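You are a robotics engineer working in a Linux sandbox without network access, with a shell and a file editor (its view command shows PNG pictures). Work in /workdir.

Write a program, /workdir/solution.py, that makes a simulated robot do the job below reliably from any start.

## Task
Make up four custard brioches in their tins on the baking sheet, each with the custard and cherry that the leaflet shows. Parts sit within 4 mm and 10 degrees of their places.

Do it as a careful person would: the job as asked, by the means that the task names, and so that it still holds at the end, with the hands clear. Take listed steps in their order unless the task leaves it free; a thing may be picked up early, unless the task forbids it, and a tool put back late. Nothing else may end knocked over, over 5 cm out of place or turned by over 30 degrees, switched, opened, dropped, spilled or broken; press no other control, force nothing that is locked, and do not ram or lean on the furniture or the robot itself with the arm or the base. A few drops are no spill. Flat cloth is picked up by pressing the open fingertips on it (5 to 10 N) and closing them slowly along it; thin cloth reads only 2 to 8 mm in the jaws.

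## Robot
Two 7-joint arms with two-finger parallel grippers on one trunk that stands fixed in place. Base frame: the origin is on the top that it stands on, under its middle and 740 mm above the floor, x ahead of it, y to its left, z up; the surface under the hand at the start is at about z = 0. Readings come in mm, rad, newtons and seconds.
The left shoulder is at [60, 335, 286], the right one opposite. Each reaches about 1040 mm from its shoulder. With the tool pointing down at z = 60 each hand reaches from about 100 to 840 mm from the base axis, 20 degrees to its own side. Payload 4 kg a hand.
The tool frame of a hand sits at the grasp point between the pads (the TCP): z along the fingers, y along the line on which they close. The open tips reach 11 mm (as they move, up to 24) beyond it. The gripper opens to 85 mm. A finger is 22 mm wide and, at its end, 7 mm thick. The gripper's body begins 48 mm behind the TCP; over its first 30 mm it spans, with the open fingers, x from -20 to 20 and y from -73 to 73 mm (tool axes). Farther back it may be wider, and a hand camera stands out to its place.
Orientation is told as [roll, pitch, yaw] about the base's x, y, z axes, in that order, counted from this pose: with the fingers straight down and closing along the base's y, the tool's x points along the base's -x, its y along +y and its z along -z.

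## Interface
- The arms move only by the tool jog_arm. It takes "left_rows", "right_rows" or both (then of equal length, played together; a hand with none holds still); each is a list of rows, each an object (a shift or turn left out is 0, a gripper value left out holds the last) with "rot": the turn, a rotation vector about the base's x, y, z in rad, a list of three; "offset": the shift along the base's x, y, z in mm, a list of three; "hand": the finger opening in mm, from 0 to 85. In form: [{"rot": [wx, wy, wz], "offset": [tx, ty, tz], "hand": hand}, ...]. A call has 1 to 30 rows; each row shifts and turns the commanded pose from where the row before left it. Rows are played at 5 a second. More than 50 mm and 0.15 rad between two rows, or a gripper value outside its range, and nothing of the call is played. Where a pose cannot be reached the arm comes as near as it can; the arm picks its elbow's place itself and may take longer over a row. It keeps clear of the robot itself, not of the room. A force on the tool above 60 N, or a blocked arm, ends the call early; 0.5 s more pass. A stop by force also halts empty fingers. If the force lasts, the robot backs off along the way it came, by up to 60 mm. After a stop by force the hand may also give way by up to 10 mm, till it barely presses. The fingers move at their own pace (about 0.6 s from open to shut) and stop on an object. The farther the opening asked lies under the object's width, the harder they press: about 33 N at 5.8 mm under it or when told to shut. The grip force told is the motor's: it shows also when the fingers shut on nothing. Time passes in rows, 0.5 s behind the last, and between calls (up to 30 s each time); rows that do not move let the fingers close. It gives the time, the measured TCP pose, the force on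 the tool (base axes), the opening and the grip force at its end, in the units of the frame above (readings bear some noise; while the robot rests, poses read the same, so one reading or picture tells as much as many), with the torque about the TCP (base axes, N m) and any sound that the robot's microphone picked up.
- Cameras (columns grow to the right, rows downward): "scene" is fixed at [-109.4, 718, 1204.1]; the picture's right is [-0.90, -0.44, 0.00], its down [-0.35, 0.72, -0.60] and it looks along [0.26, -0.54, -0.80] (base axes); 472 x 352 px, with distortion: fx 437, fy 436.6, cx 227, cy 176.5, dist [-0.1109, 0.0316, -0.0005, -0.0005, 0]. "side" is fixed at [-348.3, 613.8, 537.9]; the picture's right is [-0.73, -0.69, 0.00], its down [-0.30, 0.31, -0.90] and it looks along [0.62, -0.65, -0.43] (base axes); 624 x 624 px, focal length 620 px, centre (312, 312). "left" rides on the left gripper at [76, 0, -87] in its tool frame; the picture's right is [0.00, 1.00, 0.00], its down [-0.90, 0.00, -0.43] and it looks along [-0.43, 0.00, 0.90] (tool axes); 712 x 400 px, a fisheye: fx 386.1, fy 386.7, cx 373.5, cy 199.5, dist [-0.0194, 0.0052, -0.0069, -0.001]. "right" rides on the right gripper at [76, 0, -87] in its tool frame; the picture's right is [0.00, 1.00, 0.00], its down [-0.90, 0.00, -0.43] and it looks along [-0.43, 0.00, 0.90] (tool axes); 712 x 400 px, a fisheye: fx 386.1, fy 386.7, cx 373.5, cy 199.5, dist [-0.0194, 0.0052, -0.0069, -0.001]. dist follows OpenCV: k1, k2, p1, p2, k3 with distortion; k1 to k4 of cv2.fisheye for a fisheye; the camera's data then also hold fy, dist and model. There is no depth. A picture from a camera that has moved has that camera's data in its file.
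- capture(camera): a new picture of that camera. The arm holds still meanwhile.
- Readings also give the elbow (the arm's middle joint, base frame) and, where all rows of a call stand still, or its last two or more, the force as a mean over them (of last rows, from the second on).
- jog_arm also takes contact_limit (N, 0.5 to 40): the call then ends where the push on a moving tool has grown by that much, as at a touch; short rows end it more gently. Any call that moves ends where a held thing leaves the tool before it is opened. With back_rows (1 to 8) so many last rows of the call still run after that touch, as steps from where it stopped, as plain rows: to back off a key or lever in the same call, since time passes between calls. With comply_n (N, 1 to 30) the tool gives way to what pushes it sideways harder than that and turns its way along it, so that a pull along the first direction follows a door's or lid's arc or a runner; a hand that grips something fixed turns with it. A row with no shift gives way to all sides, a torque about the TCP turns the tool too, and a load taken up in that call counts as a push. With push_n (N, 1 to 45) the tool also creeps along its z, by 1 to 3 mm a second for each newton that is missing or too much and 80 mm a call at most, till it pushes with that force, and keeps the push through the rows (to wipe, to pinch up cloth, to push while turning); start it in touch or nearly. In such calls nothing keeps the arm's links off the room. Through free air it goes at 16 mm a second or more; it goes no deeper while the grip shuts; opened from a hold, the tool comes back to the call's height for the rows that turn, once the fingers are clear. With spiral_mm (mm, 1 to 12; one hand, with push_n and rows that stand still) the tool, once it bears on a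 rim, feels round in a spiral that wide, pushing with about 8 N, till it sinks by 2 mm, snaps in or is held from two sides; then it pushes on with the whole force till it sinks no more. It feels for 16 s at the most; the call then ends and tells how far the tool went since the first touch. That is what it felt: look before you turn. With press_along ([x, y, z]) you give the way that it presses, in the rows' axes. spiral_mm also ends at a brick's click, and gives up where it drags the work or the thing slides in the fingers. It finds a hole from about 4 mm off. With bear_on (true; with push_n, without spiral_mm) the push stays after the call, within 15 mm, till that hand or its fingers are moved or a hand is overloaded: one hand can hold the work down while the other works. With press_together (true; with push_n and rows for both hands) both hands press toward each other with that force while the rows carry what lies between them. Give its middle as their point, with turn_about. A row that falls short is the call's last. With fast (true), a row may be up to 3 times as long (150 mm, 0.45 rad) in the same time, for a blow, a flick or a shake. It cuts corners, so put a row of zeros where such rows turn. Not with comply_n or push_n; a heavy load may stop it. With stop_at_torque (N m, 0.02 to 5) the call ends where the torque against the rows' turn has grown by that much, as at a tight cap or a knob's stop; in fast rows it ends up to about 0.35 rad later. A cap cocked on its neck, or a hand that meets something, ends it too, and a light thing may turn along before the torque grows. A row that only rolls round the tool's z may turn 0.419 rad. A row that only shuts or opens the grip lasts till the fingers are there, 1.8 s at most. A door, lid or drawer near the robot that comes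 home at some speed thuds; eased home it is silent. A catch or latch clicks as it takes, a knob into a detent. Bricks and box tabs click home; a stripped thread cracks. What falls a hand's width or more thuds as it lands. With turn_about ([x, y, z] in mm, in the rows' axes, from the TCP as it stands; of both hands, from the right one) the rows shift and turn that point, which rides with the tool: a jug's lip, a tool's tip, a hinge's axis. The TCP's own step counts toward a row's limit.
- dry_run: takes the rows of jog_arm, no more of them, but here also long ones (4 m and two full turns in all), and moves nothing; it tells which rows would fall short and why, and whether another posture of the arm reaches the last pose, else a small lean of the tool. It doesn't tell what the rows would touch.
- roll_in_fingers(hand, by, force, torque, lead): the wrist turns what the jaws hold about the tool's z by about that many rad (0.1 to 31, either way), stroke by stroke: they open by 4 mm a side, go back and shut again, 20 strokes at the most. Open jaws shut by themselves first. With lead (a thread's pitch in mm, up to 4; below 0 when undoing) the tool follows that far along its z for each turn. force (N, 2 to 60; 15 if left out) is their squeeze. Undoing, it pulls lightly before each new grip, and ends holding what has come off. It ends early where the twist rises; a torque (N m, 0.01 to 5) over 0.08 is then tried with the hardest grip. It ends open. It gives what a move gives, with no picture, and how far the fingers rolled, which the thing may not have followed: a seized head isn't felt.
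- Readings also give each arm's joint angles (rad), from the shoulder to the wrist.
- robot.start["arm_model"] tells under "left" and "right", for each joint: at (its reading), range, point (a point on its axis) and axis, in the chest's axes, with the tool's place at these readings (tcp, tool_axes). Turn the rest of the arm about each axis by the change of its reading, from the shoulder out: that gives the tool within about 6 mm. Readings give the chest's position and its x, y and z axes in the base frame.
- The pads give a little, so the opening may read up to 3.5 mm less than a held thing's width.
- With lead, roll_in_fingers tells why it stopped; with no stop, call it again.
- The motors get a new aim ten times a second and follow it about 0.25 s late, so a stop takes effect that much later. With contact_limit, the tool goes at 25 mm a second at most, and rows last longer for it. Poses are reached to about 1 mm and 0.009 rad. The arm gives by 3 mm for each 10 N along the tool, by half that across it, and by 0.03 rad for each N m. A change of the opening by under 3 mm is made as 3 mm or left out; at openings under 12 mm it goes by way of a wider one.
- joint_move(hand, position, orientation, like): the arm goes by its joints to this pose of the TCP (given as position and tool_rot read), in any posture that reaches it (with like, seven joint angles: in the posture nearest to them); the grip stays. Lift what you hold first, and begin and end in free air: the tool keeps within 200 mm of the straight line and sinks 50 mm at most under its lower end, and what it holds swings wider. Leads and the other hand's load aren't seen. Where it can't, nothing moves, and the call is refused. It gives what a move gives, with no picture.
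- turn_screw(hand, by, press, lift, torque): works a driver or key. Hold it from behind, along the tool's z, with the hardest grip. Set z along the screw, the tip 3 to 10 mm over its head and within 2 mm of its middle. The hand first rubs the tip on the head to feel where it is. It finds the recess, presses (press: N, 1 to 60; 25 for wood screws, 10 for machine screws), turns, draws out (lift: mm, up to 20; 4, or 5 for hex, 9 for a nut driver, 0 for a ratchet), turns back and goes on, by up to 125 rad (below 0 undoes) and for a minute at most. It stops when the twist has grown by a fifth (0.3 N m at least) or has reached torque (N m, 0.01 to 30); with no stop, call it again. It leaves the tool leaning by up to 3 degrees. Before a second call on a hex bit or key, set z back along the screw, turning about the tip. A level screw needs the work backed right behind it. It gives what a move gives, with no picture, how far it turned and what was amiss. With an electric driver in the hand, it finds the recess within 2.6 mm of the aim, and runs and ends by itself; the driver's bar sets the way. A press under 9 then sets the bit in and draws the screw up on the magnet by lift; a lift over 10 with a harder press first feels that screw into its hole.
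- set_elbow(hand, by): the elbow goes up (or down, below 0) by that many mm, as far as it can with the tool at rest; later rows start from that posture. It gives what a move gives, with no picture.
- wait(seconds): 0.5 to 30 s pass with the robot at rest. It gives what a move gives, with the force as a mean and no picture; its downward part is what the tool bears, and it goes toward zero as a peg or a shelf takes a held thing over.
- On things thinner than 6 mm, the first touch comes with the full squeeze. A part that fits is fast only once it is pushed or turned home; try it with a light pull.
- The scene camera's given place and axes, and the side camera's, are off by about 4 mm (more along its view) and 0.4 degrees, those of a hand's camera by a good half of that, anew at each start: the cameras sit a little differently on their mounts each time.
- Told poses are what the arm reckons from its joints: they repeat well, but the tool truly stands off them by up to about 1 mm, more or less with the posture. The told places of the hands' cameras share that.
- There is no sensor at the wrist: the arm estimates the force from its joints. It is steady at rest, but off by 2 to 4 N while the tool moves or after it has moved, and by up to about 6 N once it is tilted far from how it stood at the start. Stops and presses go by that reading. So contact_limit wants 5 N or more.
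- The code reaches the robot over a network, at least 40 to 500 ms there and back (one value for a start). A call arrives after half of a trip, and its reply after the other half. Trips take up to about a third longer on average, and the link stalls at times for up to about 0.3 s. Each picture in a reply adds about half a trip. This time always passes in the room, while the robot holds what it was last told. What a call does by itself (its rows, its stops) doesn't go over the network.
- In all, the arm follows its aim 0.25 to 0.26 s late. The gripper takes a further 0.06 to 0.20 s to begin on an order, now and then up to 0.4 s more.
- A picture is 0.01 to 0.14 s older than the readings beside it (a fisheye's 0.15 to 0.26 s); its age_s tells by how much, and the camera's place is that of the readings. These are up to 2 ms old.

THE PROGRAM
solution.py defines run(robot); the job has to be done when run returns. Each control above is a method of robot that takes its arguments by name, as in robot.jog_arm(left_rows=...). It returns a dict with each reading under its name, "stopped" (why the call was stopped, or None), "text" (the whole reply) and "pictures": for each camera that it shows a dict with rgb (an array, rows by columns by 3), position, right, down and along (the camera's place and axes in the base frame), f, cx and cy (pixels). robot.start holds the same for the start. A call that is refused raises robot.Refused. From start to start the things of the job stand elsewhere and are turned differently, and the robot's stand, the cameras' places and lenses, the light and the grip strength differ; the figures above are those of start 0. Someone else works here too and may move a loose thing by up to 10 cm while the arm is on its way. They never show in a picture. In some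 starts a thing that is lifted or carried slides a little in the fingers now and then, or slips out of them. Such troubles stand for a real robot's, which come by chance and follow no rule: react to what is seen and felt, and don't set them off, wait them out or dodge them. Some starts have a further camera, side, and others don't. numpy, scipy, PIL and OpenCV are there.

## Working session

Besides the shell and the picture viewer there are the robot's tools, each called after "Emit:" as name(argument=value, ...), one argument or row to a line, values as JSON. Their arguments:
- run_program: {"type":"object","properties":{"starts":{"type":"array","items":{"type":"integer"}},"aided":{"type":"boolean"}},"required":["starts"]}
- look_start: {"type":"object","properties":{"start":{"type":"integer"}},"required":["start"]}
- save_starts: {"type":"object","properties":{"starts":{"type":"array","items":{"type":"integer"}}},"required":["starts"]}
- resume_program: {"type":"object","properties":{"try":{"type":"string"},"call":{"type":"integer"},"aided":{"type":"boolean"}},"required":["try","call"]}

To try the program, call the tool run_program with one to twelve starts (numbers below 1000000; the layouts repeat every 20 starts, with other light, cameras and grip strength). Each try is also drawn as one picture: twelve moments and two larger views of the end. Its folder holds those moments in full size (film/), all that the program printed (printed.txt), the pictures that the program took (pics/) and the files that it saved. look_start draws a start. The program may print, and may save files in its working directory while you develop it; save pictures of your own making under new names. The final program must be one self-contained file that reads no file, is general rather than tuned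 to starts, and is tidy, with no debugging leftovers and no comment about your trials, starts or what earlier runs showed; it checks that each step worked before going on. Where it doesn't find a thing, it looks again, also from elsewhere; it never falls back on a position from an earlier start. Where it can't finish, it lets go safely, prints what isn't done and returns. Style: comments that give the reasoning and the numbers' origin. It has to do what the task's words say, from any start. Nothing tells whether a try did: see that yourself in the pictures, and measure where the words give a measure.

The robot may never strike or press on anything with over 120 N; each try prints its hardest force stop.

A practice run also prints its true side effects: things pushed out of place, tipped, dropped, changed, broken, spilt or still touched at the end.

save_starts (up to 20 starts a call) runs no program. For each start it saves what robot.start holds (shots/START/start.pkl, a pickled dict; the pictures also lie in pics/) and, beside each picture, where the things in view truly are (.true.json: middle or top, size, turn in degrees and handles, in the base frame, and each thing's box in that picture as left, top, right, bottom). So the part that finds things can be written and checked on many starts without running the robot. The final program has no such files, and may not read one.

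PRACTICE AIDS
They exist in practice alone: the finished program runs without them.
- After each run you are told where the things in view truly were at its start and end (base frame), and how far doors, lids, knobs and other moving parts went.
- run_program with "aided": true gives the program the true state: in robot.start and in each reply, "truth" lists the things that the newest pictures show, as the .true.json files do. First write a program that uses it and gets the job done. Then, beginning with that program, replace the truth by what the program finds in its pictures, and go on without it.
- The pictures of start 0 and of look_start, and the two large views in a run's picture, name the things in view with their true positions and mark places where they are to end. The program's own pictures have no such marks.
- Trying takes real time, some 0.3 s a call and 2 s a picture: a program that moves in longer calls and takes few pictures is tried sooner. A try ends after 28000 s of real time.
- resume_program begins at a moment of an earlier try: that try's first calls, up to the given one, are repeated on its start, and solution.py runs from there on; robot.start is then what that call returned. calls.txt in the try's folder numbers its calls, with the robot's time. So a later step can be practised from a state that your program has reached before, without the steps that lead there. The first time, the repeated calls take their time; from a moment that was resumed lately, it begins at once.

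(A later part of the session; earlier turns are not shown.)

```bash
cd /workdir && grep -n "DROP\|SETBACK\|FAKE" runs/023_start603/log.txt | cut -c1-200; cat src/g_job.py
```

```text
48:      DROP silver tin [324.9, -291.3, 97.3, -0.0, 0.2]
52:   !! SETBACK the part has slipped out of the fingers
60:  !! SETBACK the silver tin isn't where it was
213:      DROP chocolate custard [448.9, -116.7, 100.5, -0.0, 0.0]
217:  !! SETBACK the part has slipped out of the fingers
234:      DROP chocolate custard [428.8, 130.4, 113.7, -0.5, -0.0]
238:   !! SETBACK the part has slipped out of the fingers
268:  !! SETBACK the chocolate custard doesn't sit right
368:  !! SETBACK the green cherry doesn't sit right
393:  !! SETBACK the green cherry doesn't sit right
441:  !! SETBACK the chocolate custard isn't where it was


# ----------------------------------------------------------------------------------------- the job

# Rows of survey poses for the left hand (x, z, pitch, the y's); the right hand keeps 630 mm to its
# right. From each the camera sees about 350 x 500 mm of the table, so together they overlap on all
# that the arms can reach. The second set is for another try from elsewhere.
SURVEYS = [[(442, 227, 0.25, (50, 260, 470)), (271, 219, 0.445, (470, 260, 50))],
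           [(410, 190, 0.2, (10, 160, 400, 600)), (300, 190, 0.55, (600, 400, 160, 10))]]
TOUCH = 7.0  # N: the least that ends a descent without the force reading's drift doing so
TRIES = 8  # moves spent on one part before it is given up


class Job:
    def __init__(self, robot):
        self.robot, self.readings = robot, dict(robot.start)
        self.arms = [Arm(robot, self.readings, name) for name in ("left", "right")]
        self.arm = self.arms[0]  # the one at work; the other one rests
        self.scene = Scene()
        self.planner = Planner(self.scene, self.arms)
        self.grip = None  # the stance in which the held part was taken, with that part as it now sits
        self.surveys = itertools.cycle(SURVEYS)

    # ---- moving

    @property
    def load(self):
        return self.grip and self.grip.load

    def move(self, poses, **options):
        arrived = self.arm.follow(poses, **options)
        if self.grip and not self.arm.feels_load() and not self.measure_load(self.look()):
            self.let_go()
            raise Setback("the part has slipped out of the fingers")
        return arrived

    def rise(self):
        above = self.planner.aloft(self.arm.pose, self.arm.opening, self.load, room=2.0)
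        above = shifted(self.arm.pose, 50 * UP) if above is None else above
        if apart(above, self.arm.pose) > 2:
            self.move([above], step=15)

    def route(self, goal, opening=None):
        """The fingers change to `opening` on the way, and they reach farther the more they are shut."""
        arm = self.arm
        return self.planner.route(arm, arm.pose, goal, [arm.opening, opening or arm.opening], self.load)

    def travel(self, goal, opening=None):
        """Go to a pose above `goal`: first straight up, then across."""
        arm = self.arm
        route = self.route(goal, opening)
        if route is None:
            raise Setback("there is no clear way")
        if route[0][2] > arm.pose[2] + 2:
            self.move(route[:1], step=15)
        if not self.move(route[1:], opening=opening):
            raise Setback("the arm didn't get there")

    def park(self):
        arm = self.arm
        if not arm.resting:
            try:
                self.travel(arm.rest, 85.0)
            except Setback:  # high up and over the board's middle, any turn is free
                high = np.array([330, arm.pose[1], 220, *arm.pose[3:]])
                arm.follow([shifted(arm.pose, 60 * UP), high, arm.rest], opening=85.0)
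        if not arm.elbow_out:
            arm.turn_elbow_out()

    def choose(self, stances):
        """The first of these stances that the robot confirms it can get to; its arm takes over the work."""
        for stance in itertools.islice(stances, 12):
            if stance.arm is not self.arm:
                self.park()
                self.arm = stance.arm
            route = self.route(stance.pose, None if self.grip else stance.opening)
            if route and self.arm.can_follow(route[1:] + [stance.pose]):
                return stance
        return None

    # ---- looking

    def look(self):
        view = self.arm.look()
        self.scene.held = self.load and self.load.out_of_frame(view.tool_at, view.tool_axes)
        return view

    def look_from(self, viewpoints):
        """The view from the best of these viewpoints, in a list that is empty if none can be reached."""
        stance = self.choose(viewpoints)
        if stance is None:
            return []
        self.travel(stance.pose, stance.opening)
        return [self.look()]

    def look_around(self, point, distance=190):
        """Views of this point from three places side by side, as far as they can be reached."""
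        views = []
        for aside in (-70, 0, 70):
            views += self.look_from(self.planner.viewpoints(point, distance, aside, self.arm))
        if not views:
            raise Setback("there is nowhere to look from")
        return views

    def sweep(self, left, right):
        """Move both hands at once, high over the table."""
        count = max(len(spaced([arm.pose, goal], 45)) for arm, goal in zip(self.arms, (left, right)))
        rows = {}
        for arm, goal in zip(self.arms, (left, right)):
            rows[f"{arm.name}_rows"] = arm.rows([*np.linspace(arm.pose, goal, count + 1)[1:], goal])
            rows[f"{arm.name}_rows"][0]["hand"] = 85.0
            arm.yaw = goal[3]
        self.readings.update(self.robot.jog_arm(**rows))

    def survey(self):
        """Picture the whole table with both cameras and find everything on it. Tells whether it could."""
        views = {arm: [] for arm in self.arms}
        for x, z, pitch, ys in next(self.surveys):
            for y in ys:
                self.sweep(np.array([x, y, z, 0, pitch]), np.array([x, y - 630, z, 0, pitch]))
                for arm in self.arms:
                    views[arm].append(arm.look())
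        self.sweep(*(arm.rest for arm in self.arms))
        for arm, own in views.items():
            if not arm.lens.mount.any():
                arm.lens = calibrate(own)
                for view in own:
                    view.correct(arm.lens)
        views = sum(views.values(), [])
        if not self.scene.find_furniture(views):
            return False
        self.scene.loose = []
        self.scene.search(views, self.scene.board.centre, np.inf)
        return True

    def check_sheet(self):
        """Look the sheet over, and take out of the stacks what isn't in its place. Tells whether all was."""
        scene = self.scene
        views = self.look_around(scene.sheet.centre + 40 * UP, 240)
        if scene.refit_sheet(views, (5, 3, 2, 1.5)) < FOUND:
            self.park()
            self.survey()
            views = self.look_around(scene.sheet.centre + 40 * UP, 240)
        count = sum(map(len, scene.stacks))
        scene.refresh(views, scene.sheet.centre, 200)
        for k, stack in enumerate(scene.stacks):
            scene.adopt(k, views)
            if not scene.stack_holds(k, views):
                close = self.look_around(stack[-1].centre)
                while not scene.stack_holds(k, close):
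                    stack.pop()
                    scene.search(close + views, scene.ring(k), 60)
        return count == sum(map(len, scene.stacks))

    def examine(self, part):
        """Work out from close by just how a part lies."""
        scene = self.scene
        views = self.look_around(part.centre)
        scene.refresh(views, part.centre, 80)
        if part not in scene.loose:
            return
        found = scene.identify(part.colour, part.centre, views, [part])
        if found and found.score > part.score - 0.03:
            part.take_over(found)
        if part.kind is CUSTARD and abs(part.axis[2]) < 0.7:  # lying, it shows an end only to a low camera
            yaws = heading_of(part.axis) + np.arange(-2, 3) * np.pi
            views += self.look_from(self.planner.viewpoints(part.centre, 160, 0, self.arm, yaws, (-0.6, -0.45)))
            part.take_over(scene.track(part, views[-3:]))
        part.tell_ends(views)

    def measure_load(self, view):
        """Follow any slide in the fingers, and tell whether the part is still there."""
        load, guess = self.load, self.scene.held
        sight = unit(guess.centre - view.eye)

        def priors(centre, axes):  # one view hardly shows how far away a thing is
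            return near(guess, 4, 0.25)(centre, axes) + [keep_shift(sight, (guess.centre - centre) @ sight, 0.5)]

        seen = self.scene.fit(guess, [view], priors, (7, 5, 4, 3, 2, 1.5, 1.5, 1), [guess])
        if seen.score < FOUND:
            return False
        seen = seen.in_frame(view.tool_at, view.tool_axes)
        # A sighting errs by about 1 mm and 0.05 rad, so it counts fully only from three times that.
        slide, lean = (seen.centre - load.centre) * [1, 0, 1], seen.axis - load.axis
        load.centre = load.centre + slide * ramp(np.linalg.norm(slide), 1.0, 3.0)
        if load.kind is not CHERRY:  # a ball's lean doesn't show
            load.axis = unit(load.axis + lean * ramp(np.linalg.norm(lean), 0.07, 0.17))
        self.scene.held = load.out_of_frame(view.tool_at, view.tool_axes)
        return True

    # ---- taking and leaving

    def take(self, part, place, seating):
        """Grip a loose part and lift it. Tells whether it is held so that it can go straight to its place."""
        scene, examined, seen = self.scene, False, False
        for _ in range(5):
            if not part.stands and not examined:
                self.examine(part)
                examined, seen = True, False
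            if part not in scene.loose:
                raise Setback(f"the {part} isn't where it was")
            habit = 3.0 if seen else 0.03  # once it has looked, the hand stays as it is if it can
            grip = seating and part.stands and self.choose(self.planner.grips(part, place, True, self.arm, habit))
            direct = bool(grip)
            grip = grip or self.choose(self.planner.grips(part, place, False, self.arm, habit))
            if not grip:
                raise NoGrip(f"there is no way to grip the {part}")
            # What the camera saw from within this distance is as good as what it would see from there.
            if seen and apart(self.arm.pose, with_height(grip.pose, self.arm.pose[2])) < 25:
                self.travel(grip.pose, grip.opening)
                self.close_on(part, grip)
                return direct
            self.travel(grip.pose, grip.opening)
            view = self.look()
            scene.refresh([view], part.centre, 80)
            if part in scene.loose and not examined:
                part.tell_ends([view])
            seen = True
        raise Setback(f"the {part} looks different each time")

    def close_on(self, part, grip):
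        arm = self.arm
        if not arm.follow([grip.pose], step=10, contact_limit=TOUCH):
            raise Setback(f"the fingers met something beside the {part}")
        arm.trim(grip.pose)
        if not arm.pinch(part.kind):
            arm.set_opening(grip.opening)
            raise Setback(f"the fingers didn't get hold of the {part}")
        self.scene.loose.remove(part)
        self.scene.untouched = False
        load = part.in_frame(arm.reading("position"), arm.axes)
        load.centre[1] = 0.0  # the jaws have centred it
        self.grip = replace(grip, load=load)
        self.rise()

    def let_go(self):
        self.grip = self.scene.held = None

    def releases(self, k, seating):
        scene, load = self.scene, self.load
        place = scene.place(k, load.colour)
        if not seating:
            taken = load.out_of_frame(self.grip.pose[:3], attitude(self.grip.pose))
            return self.planner.releases(self.grip, None, self.planner.spots(taken, place))
        if scene.stacks[k]:
            # Aim at the hollow as it is, but up to 1 mm toward the ring, so that offsets don't add up.
            off = (scene.stacks[k][-1].centre - place.centre) * [1, 1, 0]
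            place.centre += off - unit(off) * min(np.linalg.norm(off), 1.0)
        return self.planner.releases(self.grip, place, [])

    def leave(self, k, seating):
        """Set the held part into its seat on ring k, or else on a free spot. Tells whether it was seated."""
        scene, arm, looked_at = self.scene, self.arm, None
        for _ in range(5):
            release = self.choose(self.releases(k, True)) if seating else None
            seating = release is not None
            release = release or self.choose(self.releases(k, False))
            if release is None:
                raise Setback(f"there is nowhere to put the {self.load}")
            part = self.load.out_of_frame(release.pose[:3], attitude(release.pose))
            if looked_at is not None and np.linalg.norm(part.centre - looked_at) < 25:
                self.set_down(release)
                break
            # From 40 mm past it, the camera looks steeply down on the place, clear of what is held.
            above = self.planner.aloft(release.pose, arm.opening, self.load)
            past = shifted(release.pose if above is None else above, 40 * level(release.pose[3]))
            route = self.route(past)
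            self.travel(past if route and arm.can_follow(route[1:]) else release.pose)
            view, looked_at = self.look(), part.centre
            self.measure_load(view)
            if not seating:
                scene.refresh([view], part.centre, 80)
            elif not scene.seat_ready(k, part.kind, view):
                raise Setback(f"the seat for the {self.load} isn't as it was")
        else:
            raise Setback(f"the place for the {self.load} looks different each time")
        if seating:
            scene.stacks[k].append(scene.place(k, part.colour))
        else:
            tilt = min((0.0, part.kind.lying, np.pi), key=lambda rest: abs(rest - part.tilt))
            axis = tilted(tilt, heading_of(part.axis))
            scene.loose.append(part.moved([*part.centre[:2], BOARD_TOP + part.kind.depth(axis)], axis))
        self.rise()
        if seating and not scene.check_top(k, [self.look()]):
            raise Setback(f"the {part} doesn't sit right")
        return seating

    def set_down(self, release):
        self.travel(release.pose)
        self.arm.trim(with_height(release.pose, self.arm.pose[2]))
        if self.move([release.pose], step=10, contact_limit=TOUCH):
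            self.arm.trim(release.pose)
        elif apart(self.arm.pose, release.pose) > 4:  # nearer than that, it has only met its seat early
            raise Setback(f"the {self.load} met something on its way down")
        self.arm.set_opening(release.opening)
        self.let_go()

    # ---- the order of work

    def advance(self, k):
        """One move toward the next part on ring k: seat it, stand it up, or clear something out of the way."""
        scene = self.scene
        colour = RECIPES[k][len(scene.stacks[k])]
        place = scene.place(k, colour)
        strays = [p for p in scene.loose if scene.sheet.outside(p.centre) < 0 and p.failures < 2]
        parts = strays or [p for p in scene.loose if p.colour == colour]
        if not parts:
            self.park()
            self.survey()
            return
        # Those that stand go first, which leaves more room for standing the others up.
        part = min(parts, key=lambda p: (p.colour == colour, p.failures, p.score < PLAIN[p.colour] - 0.1, not p.stands,
                                         np.linalg.norm(p.centre - place.centre)))
        try:
            direct = self.take(part, place, part.colour == colour and len(strays) < 2)
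        except NoGrip:
            pile = self.planner.in_the_way(part, place, self.arm)
            if pile is None:
                part.failures += 1
                raise
            # Its neighbour is put aside, off the sheet again if need be, and comes back in its turn.
            neighbour = pile.pop()
            if neighbour not in scene.loose:
                scene.loose.append(neighbour)
            direct = self.take(neighbour, place, False)
        self.leave(k, direct)

    def recover(self, k):
        """After a setback: free the hand, then see how things stand where it happened."""
        scene = self.scene
        self.rise()
        point = self.arm.pose[:3] * [1, 1, 0] + 25 * UP
        if self.grip:
            self.leave(k, False)
        if scene.sheet.outside(point) > 40:
            scene.refresh(self.look_around(point, 230), point, 200)
        if scene.sheet.outside(point) <= 40 or not scene.complete:
            self.check_sheet()
        if not scene.complete:  # what has gone astray may be in the way anywhere
            self.park()
            self.survey()

    def work(self):
        for self.arm in self.arms:
            if not self.arm.elbow_out:
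                self.arm.follow([self.arm.rest])
                self.arm.turn_elbow_out()
        if not any(self.survey() for _ in range(3)):
            return
        stacks, tries = self.scene.stacks, dict.fromkeys(itertools.product(range(4), repeat=2), 0)
        troubled, current = False, 0
        for _ in range(4 * len(tries) + 2 * TRIES):
            # The leaflet's order: all tins, all dough, all custard, all cherries, each the silver ones first.
            due = [(layer, k) for (layer, k), count in tries.items() if len(stacks[k]) == layer and count < TRIES]
            layer, k = due[0] if due else (4, 0)
            try:
                if troubled:
                    self.recover(k)
                elif layer > current:  # each layer is looked over before the next one hides it
                    if self.check_sheet():
                        current = layer
                        if not due:
                            return
                else:
                    current = layer
                    tries[layer, k] += 1
                    if not self.arm.elbow_out:
                        self.park()
                    self.advance(k)
                troubled = False
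            except Setback as setback:
                print(f"Taking stock: {setback}.")
                troubled = bool(self.grip) or not troubled

    def finish(self):
        """Leave nothing in the fingers, take the hands away and tell what is missing."""
        if self.grip:
            self.arm.follow([shifted(self.arm.pose, -(self.arm.pose[2] - 10) * UP)], step=10, contact_limit=TOUCH)
            self.arm.set_opening(self.grip.opening)
            self.let_go()
        if self.scene.sheet:
            self.park()
        lacking = [f"{Part(colour, UP, UP)} on ring {k + 1}"
                   for k, (recipe, stack) in enumerate(zip(RECIPES, self.scene.stacks)) for colour in recipe[len(stack):]]
        print("Not done: " + ", ".join(lacking) + "." if lacking else "All four brioches are made up.")


def run(robot):
    job = Job(robot)
    try:
        job.work()
    except robot.Refused as refusal:
        print(f"The robot refused a call: {refusal}")
    finally:
        job.finish()
```

```bash
cd /workdir && sed -n 234,285p runs/023_start603/log.txt | cut -c1-210; echo ....; sed -n 358,470p runs/023_start603/log.txt | cut -c1-210
```

```text
      DROP chocolate custard [428.8, 130.4, 113.7, -0.5, -0.0]
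    firmness -> w24.8 f0.10
    firmness -> w24.8 f0.10
    measure_load -> load [-0.8, 0.0, 25.0] [0.01, 0.0, -1.0] seen [-1.7, 0.8, 24.4] s0.00 w24.8 f0.0 TRUE [8.8, -51.7, 84.5] tilt 90 vs 1
   !! SETBACK the part has slipped out of the fingers
#486 t566 recover 2
 #486 t566 check_sheet
   refit_sheet -> 0.94 [344.6, 99.2] 0.2
     tell_ends -> chocolate custard@[394.3, 149.0, 58.2] t178 az-20 s0.00 [true err [-1.7, 59.0, 29.2] tilt 90] -0.08/-0.94 -9.00/-0.91 -9.00/-0.81
    perched -> chocolate custard@[394.3, 149.0, 58.2] t178 az-20 s0.00 [true err [-1.7, 59.0, 29.2] tilt 90]
     tell_ends -> chocolate custard@[294.5, 50.1, 59.5] t177 az69 s0.00 [true err [-101.5, -39.9, 30.5] tilt 90] -0.45/-0.99 -0.07/-0.94 -9.00/-0.82
    perched -> chocolate custard@[294.5, 50.1, 59.5] t177 az69 s0.00 [true err [-101.5, -39.9, 30.5] tilt 90]
   refresh -> red cherry@[300.0, -80.7, 20.3] t0 az-155 s0.91 [true err [0.0, -0.7, -0.7] tilt 0]; chocolate custard@[396.0, 88.5, 27.5] t0 az101 s0.61 [true err [0.0, -1.5, -1.5] tilt 90] lacking {}
    tell_ends -> vanilla custard@[293.8, 148.5, 58.0] t0 az-164 s0.86 [true err [-0.2, -1.5, -0.0] tilt 0] 0.37/+0.99 0.31/+0.98 -9.00/+0.91
   check_top -> True vanilla custard n3 off [-0.6, -0.5] s0.86 tilt 0.2 s0.86 [true err [-0.2, -1.5, -0.4] tilt 0]
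    tell_ends -> vanilla custard@[395.5, 48.8, 58.0] t0 az69 s0.89 [true err [0.5, -0.2, -0.0] tilt 0] -9.00/+0.87 -9.00/+0.86
   check_top -> True vanilla custard n3 off [0.8, -0.6] s0.87 tilt 1.6 s0.88 [true err [0.5, -0.2, -0.0] tilt 0]
   check_top -> True dough ball n3 off [0.3, 0.2] s0.87 tilt 0.5 s0.87 [true err [-1.3, -0.4, -0.4] tilt 0]
   check_top -> True dough ball n3 off [1.1, 0.1] s0.88 tilt 0.7 s0.88 [true err [-0.1, -0.8, -0.4] tilt 0]
#496 t573 advance 2
 #496 t573 take chocolate custard@[396.0, 88.5, 27.5] t0 az101 s0.61 chocolate custard@[394.4, 149.4, 58.0] t0 az0 s0.00 True
   refresh -> chocolate custard@[396.0, 88.5, 27.5] t0 az101 s0.61 [true err [0.0, -1.5, -1.5] tilt 90] lacking {}
   tell_ends -> chocolate custard@[396.0, 88.5, 27.5] t0 az101 s0.61 [true err [0.0, -1.5, -1.5] tilt 90] 0.26/+0.89
  #501 t582 close_on chocolate custard@[396.0, 88.5, 27.5] t0 az101 s0.61 left [396.02, 88.54, 51.75, 1.57, 0.0] o51 c0.6
    firmness -> w25.5 f2.40
   #509 jog_arm STOP stopped in row 1 (left hand): the held thing left the tool; the commanded pose is now the measured one []
   close_on -> w25.5 f3.1
 #510 t593 leave 2 True
   measure_load -> load [-0.4, 0.0, 24.7] [-0.0, 0.0, -1.0] seen [-0.5, -0.7, 24.7] s0.32 w25.5 f2.4 TRUE [-1.6, 0.4, 23.7] tilt 90 vs 0
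   check_top -> True dough ball n1 off [2.4, 0.5] s0.79 tilt 0.0 s0.79 [true err [0.8, -0.1, -0.5] tilt 0]
  #516 t596 set_down left [395.56, 149.34, 83.7, 1.05, -0.0] o51 c0.2
   set_down -> miss [0.34, -0.04, -0.9, -0.0, 0.0]
    tell_ends -> chocolate custard@[395.0, 151.6, 58.0] t179 az128 s0.57 [true err [-0.0, 0.6, -3.0] tilt 87] -0.11/-0.83
   check_top -> False chocolate custard n1 off [0.6, 2.2] s0.57 tilt 180.0 s0.57 [true err [-0.0, 0.6, -3.0] tilt 87]
  !! SETBACK the chocolate custard doesn't sit right
#522 t603 recover 3
 #522 t603 check_sheet
   refit_sheet -> 0.92 [345.6, 99.7] 0.2
   refresh -> red cherry@[300.0, -80.7, 20.3] t0 az-155 s0.91 [true err [0.0, -0.7, -0.7] tilt 0] lacking {}
    tell_ends -> vanilla custard@[294.5, 148.8, 58.0] t0 az-145 s0.83 [true err [0.5, -1.2, 0.0] tilt 0] 0.28/+0.97 -9.00/+0.92 -9.00/+0.81
   check_top -> True vanilla custard n3 off [-0.9, -0.7] s0.83 tilt 3.8 s0.83 [true err [0.5, -1.2, 0.3] tilt 0]
    tell_ends -> vanilla custard@[395.8, 49.0, 58.0] t0 az119 s0.85 [true err [0.8, 0.0, -0.0] tilt 0] 0.34/+0.97 -9.00/+0.92 -9.00/+0.82
   check_top -> True vanilla custard n3 off [0.1, -0.9] s0.84 tilt 1.3 s0.84 [true err [0.9, -0.0, -0.3] tilt 0]
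    tell_ends -> chocolate custard@[395.2, 150.3, 58.0] t0 az-20 s0.48 [true err [0.2, -0.7, -3.0] tilt 87] -9.00/+0.86 -9.00/+0.83 -9.00/+0.83
   check_top -> True chocolate custard n3 off [-0.2, 0.4] s0.47 tilt 6.9 s0.49 [true err [0.2, -0.7, -3.0] tilt 87]
   check_top -> True dough ball n3 off [1.1, -0.1] s0.86 tilt 0.5 s0.86 [true err [0.9, -0.6, -0.5] tilt 0]
#532 t610 advance 3
 #532 t610 take chocolate custard@[448.7, -97.2, 24.7] t90 az97 s0.68 chocolate custard@[295.8, 49.5, 58.0] t0 az0 s0.00 True
  #532 t610 examine chocolate custard@[448.7, -97.2, 24.7] t90 az97 s0.68
    refresh -> chocolate custard@[448.9, -97.1, 24.7] t89 az98 s0.50 [true err [0.9, -1.1, -0.3] tilt 90] lacking {}
   #541 t617 park
    tell_ends -> chocolate custard@[448.5, -96.2, 24.2] t88 az98 s0.59 [true err [0.5, -0.2, -0.8] tilt 90] -9.00/+0.14 -9.00/-0.13 -9.00/-0.39 0.78/+0.85
....
    firmness -> w18.4 f1.07
   close_on -> w18.4 f1.3
 #694 t799 leave 2 True
   measure_load -> load [-0.3, 0.0, 21.9] [0.0, -0.0, -1.0] seen [-0.4, -0.4, 21.8] s0.95 w18.4 f1.0 TRUE [-0.0, -0.4, 21.3] tilt 0 vs 0
    tell_ends -> chocolate custard@[394.6, 150.0, 58.0] t0 az66 s0.46 [true err [-0.4, -1.0, -3.0] tilt 87] 
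   check_top -> True chocolate custard n1 off [-0.6, 0.2] s0.46 tilt 0.0 s0.46 [true err [-0.4, -1.0, -3.0] tilt 87]
  #700 t803 set_down left [394.92, 149.95, 94.37, -0.52, 0.0] o44 c0.0
    firmness -> w18.4 f0.85
   set_down -> miss [1.18, 0.25, -0.27, -0.01, 0.0]
   check_top -> False green cherry n1 off [5.5, -2.0] s0.53 tilt 0.0 s0.53 [true err [4.7, -3.2, -10.0] tilt 6]
  !! SETBACK the green cherry doesn't sit right
#709 t813 recover 3
 #709 t813 check_sheet
   refit_sheet -> 0.93 [344.6, 99.4] 0.2
   refresh ->  lacking {}
   check_top -> True red cherry n3 off [-0.5, -0.2] s0.95 tilt 0.7 s0.95 [true err [-0.1, -1.0, -0.1] tilt 0]
   check_top -> True red cherry n3 off [0.3, -0.7] s0.94 tilt 3.2 s0.94 [true err [0.1, -0.2, -0.2] tilt 0]
   check_top -> False green cherry n3 off [4.9, -1.1] s0.44 tilt 0.0 s0.44 [true err [3.4, -2.5, -10.0] tilt 6]
   check_top -> False green cherry n3 off [1.5, 0.6] s0.93 tilt 1.3 s0.40 [true err [-0.1, -0.9, -1.0] tilt 6]
   perched -> green cherry@[395.9, 150.1, 81.3] t2 az125 s0.94 [true err [-0.1, -0.9, -0.7] tilt 6]
    tell_ends -> chocolate custard@[296.4, 49.1, 58.0] t0 az128 s0.47 [true err [0.4, -0.9, -0.0] tilt 0] 0.51/+0.99 0.38/+0.95 -9.00/+0.85
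   check_top -> True chocolate custard n3 off [1.5, -0.1] s0.48 tilt 6.1 s0.47 [true err [0.3, -1.0, -0.4] tilt 0]
#728 t826 advance 2
 #728 t826 take green cherry@[395.9, 150.1, 81.3] t2 az125 s0.94 green cherry@[394.5, 149.5, 72.0] t0 az0 s0.00 True
   refresh -> green cherry@[396.5, 149.8, 81.3] t0 az152 s0.95 [true err [0.5, -1.2, -0.7] tilt 6] lacking {}
  #733 t831 close_on green cherry@[396.5, 149.8, 81.3] t0 az152 s0.95 left [396.52, 149.85, 101.83, 0.0, 0.0] o44 c0.4
    firmness -> w18.7 f1.23
   close_on -> w18.7 f1.4
 #741 t840 leave 2 True
   measure_load -> load [-0.3, 0.0, 21.3] [0.0, 0.0, -1.0] seen [-0.3, -0.3, 21.3] s0.94 w18.7 f1.0 TRUE [0.9, 0.4, 20.7] tilt 6 vs 0
    tell_ends -> chocolate custard@[394.3, 150.4, 58.0] t0 az102 s0.48 [true err [-0.7, -0.6, -3.0] tilt 86] 
   check_top -> True chocolate custard n1 off [-0.1, 0.9] s0.48 tilt 0.0 s0.48 [true err [-0.7, -0.6, -3.0] tilt 86]
  #746 t842 set_down left [394.23, 149.52, 94.35, 0.0, 0.0] o44 c0.1
   set_down -> miss [-0.03, 0.18, -1.15, -0.0, -0.0]
   check_top -> False green cherry n1 off [-0.1, 2.4] s0.00 tilt 0.0 s0.00 [true err [53.3, -22.1, 47.0] tilt 154]
  !! SETBACK the green cherry doesn't sit right
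#753 t850 recover 3
 #753 t850 check_sheet
   refit_sheet -> 0.93 [345.4, 99.3] 0.2
   refresh -> green cherry@[341.2, 172.3, 24.8] t0 az7 s0.95 [true err [0.2, -0.7, -0.2] tilt 150] lacking {'green': -1}
   check_top -> True red cherry n3 off [-0.8, -0.3] s0.96 tilt 1.7 s0.97 [true err [0.4, -1.1, 0.1] tilt 0]
   check_top -> True red cherry n3 off [0.1, -0.8] s0.95 tilt 2.8 s0.96 [true err [0.7, -0.3, 0.1] tilt 0]
   check_top -> False green cherry n3 off [-0.8, 1.0] s0.00 tilt 0.0 s0.00 [true err [53.4, -22.5, 47.0] tilt 150]
   check_top -> False green cherry n3 off [0.3, 0.6] s0.00 tilt 0.0 s0.00 [true err [54.5, -22.9, 47.0] tilt 150]
    tell_ends -> chocolate custard@[396.2, 150.0, 58.0] t179 az-32 s0.43 [true err [1.2, -2.0, -3.0] tilt 88] -0.18/-0.98 -0.33/-0.92 -0.08/-0.93
   check_top -> False chocolate custard n3 off [1.0, 0.5] s0.43 tilt 180.0 s0.43 [true err [1.2, -2.0, -3.0] tilt 88]
    tell_ends -> chocolate custard@[394.8, 152.4, 60.8] t163 az80 s0.57 [true err [-0.2, 0.4, -0.2] tilt 88] -0.14/-0.96 -0.17/-0.98 -0.10/-0.82
   perched -> chocolate custard@[394.8, 152.4, 60.8] t163 az80 s0.57 [true err [-0.2, 0.4, -0.2] tilt 88]
    tell_ends -> chocolate custard@[296.7, 48.8, 58.0] t0 az130 s0.55 [true err [0.7, -1.2, -0.0] tilt 0] 0.56/+0.99 0.47/+0.98 -9.00/+0.88
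   check_top -> True chocolate custard n3 off [1.2, -0.5] s0.54 tilt 3.5 s0.57 [true err [0.7, -1.3, -0.8] tilt 0]
#772 t863 advance 2
 #772 t863 take green cherry@[341.2, 172.3, 24.8] t0 az7 s0.95 chocolate custard@[395.2, 149.5, 58.0] t0 az0 s0.00 False
   refresh -> green cherry@[342.1, 172.5, 24.8] t0 az32 s0.97 [true err [1.1, -0.5, -0.2] tilt 150]; chocolate custard@[394.8, 152.4, 60.8] t163 az80 s0.57 [true err [-0.2, 0.4, -0.2] tilt 88] lacking {}
  #777 t869 close_on green cherry@[342.1, 172.5, 24.8] t0 az32 s0.97 left [342.09, 172.48, 45.41, 0.26, 0.0] o30 c1.1
    firmness -> w18.7 f2.08
   close_on -> w18.7 f1.8
 #785 t880 leave 2 False
   measure_load -> load [-0.2, 0.0, 21.4] [0.0, -0.0, -1.0] seen [-0.3, -0.6, 21.3] s0.94 w18.7 f1.8 TRUE [0.8, -0.4, 20.9] tilt 150 vs 0
   refresh ->  lacking {}
  #790 t882 set_down left [401.1, 278.66, 42.21, 0.52, 0.0] o44 c0.3
   set_down -> miss [0.1, -0.06, -0.21, 0.0, 0.0]
#796 t892 advance 2
 #796 t892 take chocolate custard@[394.8, 152.4, 60.8] t163 az80 s0.57 chocolate custard@[395.2, 149.5, 58.0] t0 az0 s0.00 True
  #796 t892 examine chocolate custard@[394.8, 152.4, 60.8] t163 az80 s0.57
    refresh -> chocolate custard@[395.2, 152.2, 60.7] t163 az74 s0.46 [true err [0.2, 0.2, -0.3] tilt 88] lacking {}
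    tell_ends -> chocolate custard@[395.2, 152.2, 60.7] t163 az74 s0.46 [true err [0.2, 0.2, -0.3] tilt 88] -0.11/-0.84 -0.14/-0.98 -0.32/-0.99
   examine -> chocolate custard@[395.2, 152.2, 60.7] t163 az74 s0.46 [true err [0.2, 0.2, -0.3] tilt 88]
   refresh -> chocolate custard@[395.2, 152.2, 60.7] t163 az74 s0.46 [true err [0.2, 0.2, -0.3] tilt 88] lacking {}
  #812 t910 close_on chocolate custard@[395.2, 152.2, 60.7] t163 az74 s0.46 left [395.27, 152.45, 85.78, 4.44, -0.3] o51 c18.3
    firmness -> w25.5 f4.00
   close_on -> w25.5 f3.6
 #820 t919 leave 2 False
   measure_load -> load [7.2, 0.0, 24.3] [0.55, -0.0, 0.83] seen [7.8, -3.1, 24.8] s0.36 w25.5 f3.8 TRUE [7.1, -0.4, 24.0] tilt 130 vs 94
   refresh ->  lacking {}
  #826 t927 set_down left [311.25, 317.32, 36.95, 1.57, 0.91] o51 c15.2
   set_down -> miss [0.05, 0.08, -0.05, -0.0, 0.0]
#831 t935 advance 2
 #831 t935 take chocolate custard@[311.2, 293.8, 24.7] t90 az-89 s0.46 chocolate custard@[395.2, 149.5, 58.0] t0 az0 s0.00 True
  #831 t935 examine chocolate custard@[311.2, 293.8, 24.7] t90 az-89 s0.46
      tell_ends -> chocolate custard@[394.7, 150.3, 57.5] t0 az-122 s0.00 [true err [98.7, 100.3, -0.5] tilt 0] 0.34/+0.80 -9.00/+0.66 -9.00/+0.53
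     perched -> chocolate custard@[394.7, 150.3, 57.5] t0 az-122 s0.00 [true err [98.7, 100.3, -0.5] tilt 0]
    refresh -> chocolate custard@[322.1, 285.6, 24.6] t90 az-175 s0.65 [true err [0.1, -0.4, -0.4] tilt 87] lacking {}
   examine -> chocolate custard@[308.8, 293.5, 24.7] t90 az-105 s0.02 [true err [-13.2, 7.5, -0.3] tilt 87]
  !! SETBACK the chocolate custard isn't where it was
#841 t943 recover 2
 #841 t943 check_sheet
   refit_sheet -> 0.93 [345.8, 99.3] 0.2
   refresh -> green cherry@[401.2, 278.8, 20.3] t0 az0 s0.97 [true err [0.2, 0.8, -0.7] tilt 150]; chocolate custard@[322.1, 285.6, 24.6] t90 az-175 s0.65 [true err [0.1, -0.4, -0.4] tilt 87] lacking {}
   check_top -> True red cherry n3 off [-0.9, -0.2] s0.96 tilt 1.9 s0.96 [true err [0.6, -1.2, 0.2] tilt 0]
   check_top -> True red cherry n3 off [0.0, -0.8] s0.96 tilt 1.4 s0.96 [true err [1.0, -0.4, 0.3] tilt 0]
   check_top -> True dough ball n3 off [-2.0, 2.2] s0.86 tilt 1.2 s0.86 [true err [-0.4, -0.3, -0.1] tilt 0]
    tell_ends -> chocolate custard@[297.1, 49.1, 58.0] t0 az-102 s0.60 [true err [1.1, -0.9, -0.0] tilt 0] 0.49/+0.99 0.49/+0.98 -9.00/+0.91
   check_top -> True chocolate custard n3 off [1.2, -0.0] s0.61 tilt 1.7 s0.62 [true err [1.1, -1.0, -0.3] tilt 0]
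#851 t951 advance 2
 #851 t951 take chocolate custard@[322.1, 285.6, 24.6] t90 az-175 s0.65 chocolate custard@[395.6, 149.4, 58.0] t0 az0 s0.00 True
  #851 t951 examine chocolate custard@[322.1, 285.6, 24.6] t90 az-175 s0.65
    refresh -> green cherry@[401.5, 278.1, 20.3] t0 az175 s0.97 [true err [0.5, 0.1, -0.7] tilt 150]; chocolate custard@[321.8, 285.5, 24.8] t91 az-174 s0.64 [true err [-0.2, -0.5, -0.2] tilt 87] lacking {}
    tell_ends -> chocolate custard@[321.6, 285.6, 25.2] t91 az-174 s0.59 [true err [-0.4, -0.4, 0.2] tilt 87] -9.00/+0.28 -9.00/+0.18 -9.00/+0.07 0.00/-0.87
   examine -> chocolate custard@[321.6, 285.6, 25.2] t91 az-174 s0.59 [true err [-0.4, -0.4, 0.2] tilt 87]
  #863 t966 park
   refresh -> chocolate custard@[321.8, 285.4, 24.7] t91 az-178 s0.64 [true err [-0.2, -0.6, -0.3] tilt 87] lacking {}
  #871 t983 close_on chocolate custard@[321.8, 285.4, 24.7] t91 az-178 s0.64 right [310.33, 285.14, 40.2, 0.02, -0.45] o51 c5.4
    firmness -> w25.2 f0.45
   close_on -> w25.2 f0.9
 #879 t994 leave 2 False
   measure_load -> load [-4.0, 0.0, 19.3] [0.83, -0.03, -0.55] seen [-3.6, 0.5, 19.6] s0.66 w25.2 f0.7 TRUE [-3.8, 0.1, 19.5] tilt 17 vs 11
   refresh ->  lacking {}
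  #884 t998 set_down right [315.32, 286.71, 44.74, -1.05, 0.63] o51 c3.1
    firmness -> w25.2 f0.40
   set_down -> miss [0.38, 0.19, -0.74, -0.0, 0.0]
#895 t1013 advance 2
 #895 t1013 take chocolate custard@[311.2, 293.8, 23.0] t0 az0 s0.64 chocolate custard@[395.6, 149.4, 58.0] t0 az0 s0.00 True
   refresh -> chocolate custard@[316.7, 289.8, 23.0] t0 az-123 s0.71 [true err [0.7, -1.2, 1.0] tilt 2] lacking {}
```

```bash
cd /workdir && awk 'length>120 {print FILENAME": "FNR": "length": "$0}' src/[a-w]_*.py; python3 -m pyflakes --version 2>/dev/null; cat src/a_head.py
```

```text
src/b_view.py: 116: 122:             glare = ramp(self.rgb.max(axis=2), 200, 220) * np.maximum(ramp(abs(h - 100), 45, 33), ramp(t, 0.14, 0.08) / 2)
src/b_view.py: 120: 122:                 "vanilla": lambda: np.maximum(ramp(abs(h - 78), 19, 12) * ramp(t, 0.45, 0.6), glare * ramp(t, 0.2, 0.35)),
src/b_view.py: 121: 121:                 "dough": lambda: np.maximum(ramp(abs(h - 70), 17, 11) * ramp(t, 0.11, 0.19), glare) * ramp(t, 0.62, 0.5),
src/b_view.py: 124: 123:                                                 ramp(abs(h - 38), 22, 16) * ramp(light, -0.6, -0.9)) * ramp(t, 0.09, 0.17),
src/d_scene.py: 155: 122:         return np.linalg.norm(abs(((points - self.sheet.centre) @ self.sheet.axes)[..., :2]) - abs(RINGS[0, :2]), axis=-1)
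src/d_scene.py: 213: 124:                     groups.append((points, across_sight(points, side, np.tile(outward, (24, 1)), view.eye), outer, lighter))
src/d_scene.py: 288: 121:         inside = min(corner_gap(self.board.outside(cloud), cloud[:, 2] - BOARD_TOP).min(), self.leaflet_gap(cloud).min())
src/d_scene.py: 335: 128:         rough = [self.slide(place.moved(place.centre + rise * UP, axis), views, 16, ()) for axis in axes for rise in (0, 5, 10)]
src/d_scene.py: 454: 134:             good = raised.centre[2] < place.centre[2] + 3.2 and (leaning.tilt < 0.14 if part.kind in (TIN, DOUGH) else leaning.stands)
src/d_scene.py: 463: 127:         return there and all(self.fit(place, [view], upright(place.centre[2]), (4, 3, 2, 1.5, 1.5)).score < PLAIN[place.colour]
src/e_arm.py: 100: 123:         rise = np.arcsin(wrist[2] / span) + np.arccos((UPPER_ARM ** 2 + span ** 2 - FOREARM ** 2) / (2 * UPPER_ARM * span))
src/f_plan.py: 176: 123:         for (pitch, leaning), yaw in itertools.product(leaving_pitches(load, bool(place)), np.arange(-12, 13) * np.pi / 6):
src/f_plan.py: 178: 121:             for centre, remote in [(place.centre, 0.0)] if place else [(s + kind.depth(axis) * UP, c) for s, c in spots]:
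src/f_plan.py: 182: 123:                     stances += [Stance(arm, pose, opening, load, cost + narrow) for opening, narrow in self.openings(kind)]
src/f_plan.py: 199: 126:         free = np.min([self.scene.sheet.outside(points)] + [np.linalg.norm((points - p.centre)[:, :2], axis=1) - p.kind.radius
src/f_plan.py: 200: 122:                                                              for p in self.scene.loose if p is not part], axis=0) - radius
src/f_plan.py: 210: 123:     def viewpoints(self, point, distance, aside, busy, yaws=np.arange(-8, 9) * np.pi / 8, pitches=(0.2, 0, 0.4, 0.6, 0.8)):
src/g_job.py: 384: 122:                    for k, (recipe, stack) in enumerate(zip(RECIPES, self.scene.stacks)) for colour in recipe[len(stack):]]
"""Make up four custard brioches on the ringed baking sheet, in the leaflet's order.

The hand cameras survey the board and fit a solid of revolution to every part. Each part is looked
at again from close by, stood up first if it has tipped over, gripped just under its width, measured
in the fingers, set into its seat and checked there. Units are mm, rad and N, in the base frame.
"""
import copy
import heapq
import itertools
from dataclasses import dataclass, replace
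from functools import lru_cache

import cv2
import numpy as np
from scipy.ndimage import maximum_filter1d
from scipy.spatial.transform import Rotation

UP = np.array([0.0, 0.0, 1.0])
DOWN_AXES = np.diag([-1.0, 1.0, -1.0])  # the tool's axes at roll = pitch = yaw = 0


def unit(v):
    return v / (np.linalg.norm(v, axis=-1, keepdims=True) + 1e-12)


def turn(rotvec):
    return Rotation.from_rotvec(rotvec).as_matrix()


def level(angle):
    """The level unit vector with this heading."""
    return np.array([np.cos(angle), np.sin(angle), 0.0])


def tilted(tilt, heading):
    """The unit vector that leans this far from the vertical toward this heading."""
    return np.cos(tilt) * UP + np.sin(tilt) * level(heading)


def wrap(angle):
    return (angle + np.pi) % (2 * np.pi) - np.pi


def heading_of(v):
    return np.arctan2(v[1], v[0])


def frame_about(axis):
    """Some right-handed frame (as columns) whose z is this axis."""
    x = unit(np.cross([0.0, 1.0, 0.0] if abs(axis[1]) < 0.9 else [1.0, 0.0, 0.0], axis))
    return np.column_stack([x, np.cross(axis, x), axis])


def circle(radius, z, count):
    a = np.arange(count) * 2 * np.pi / count
    return np.column_stack([radius * np.cos(a), radius * np.sin(a), np.full(count, float(z))])


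def ramp(x, zero, one):
    """0 at `zero`, 1 at `one`, straight between: a soft threshold in either direction."""
    return np.clip((x - zero) / (one - zero), 0.0, 1.0)
```

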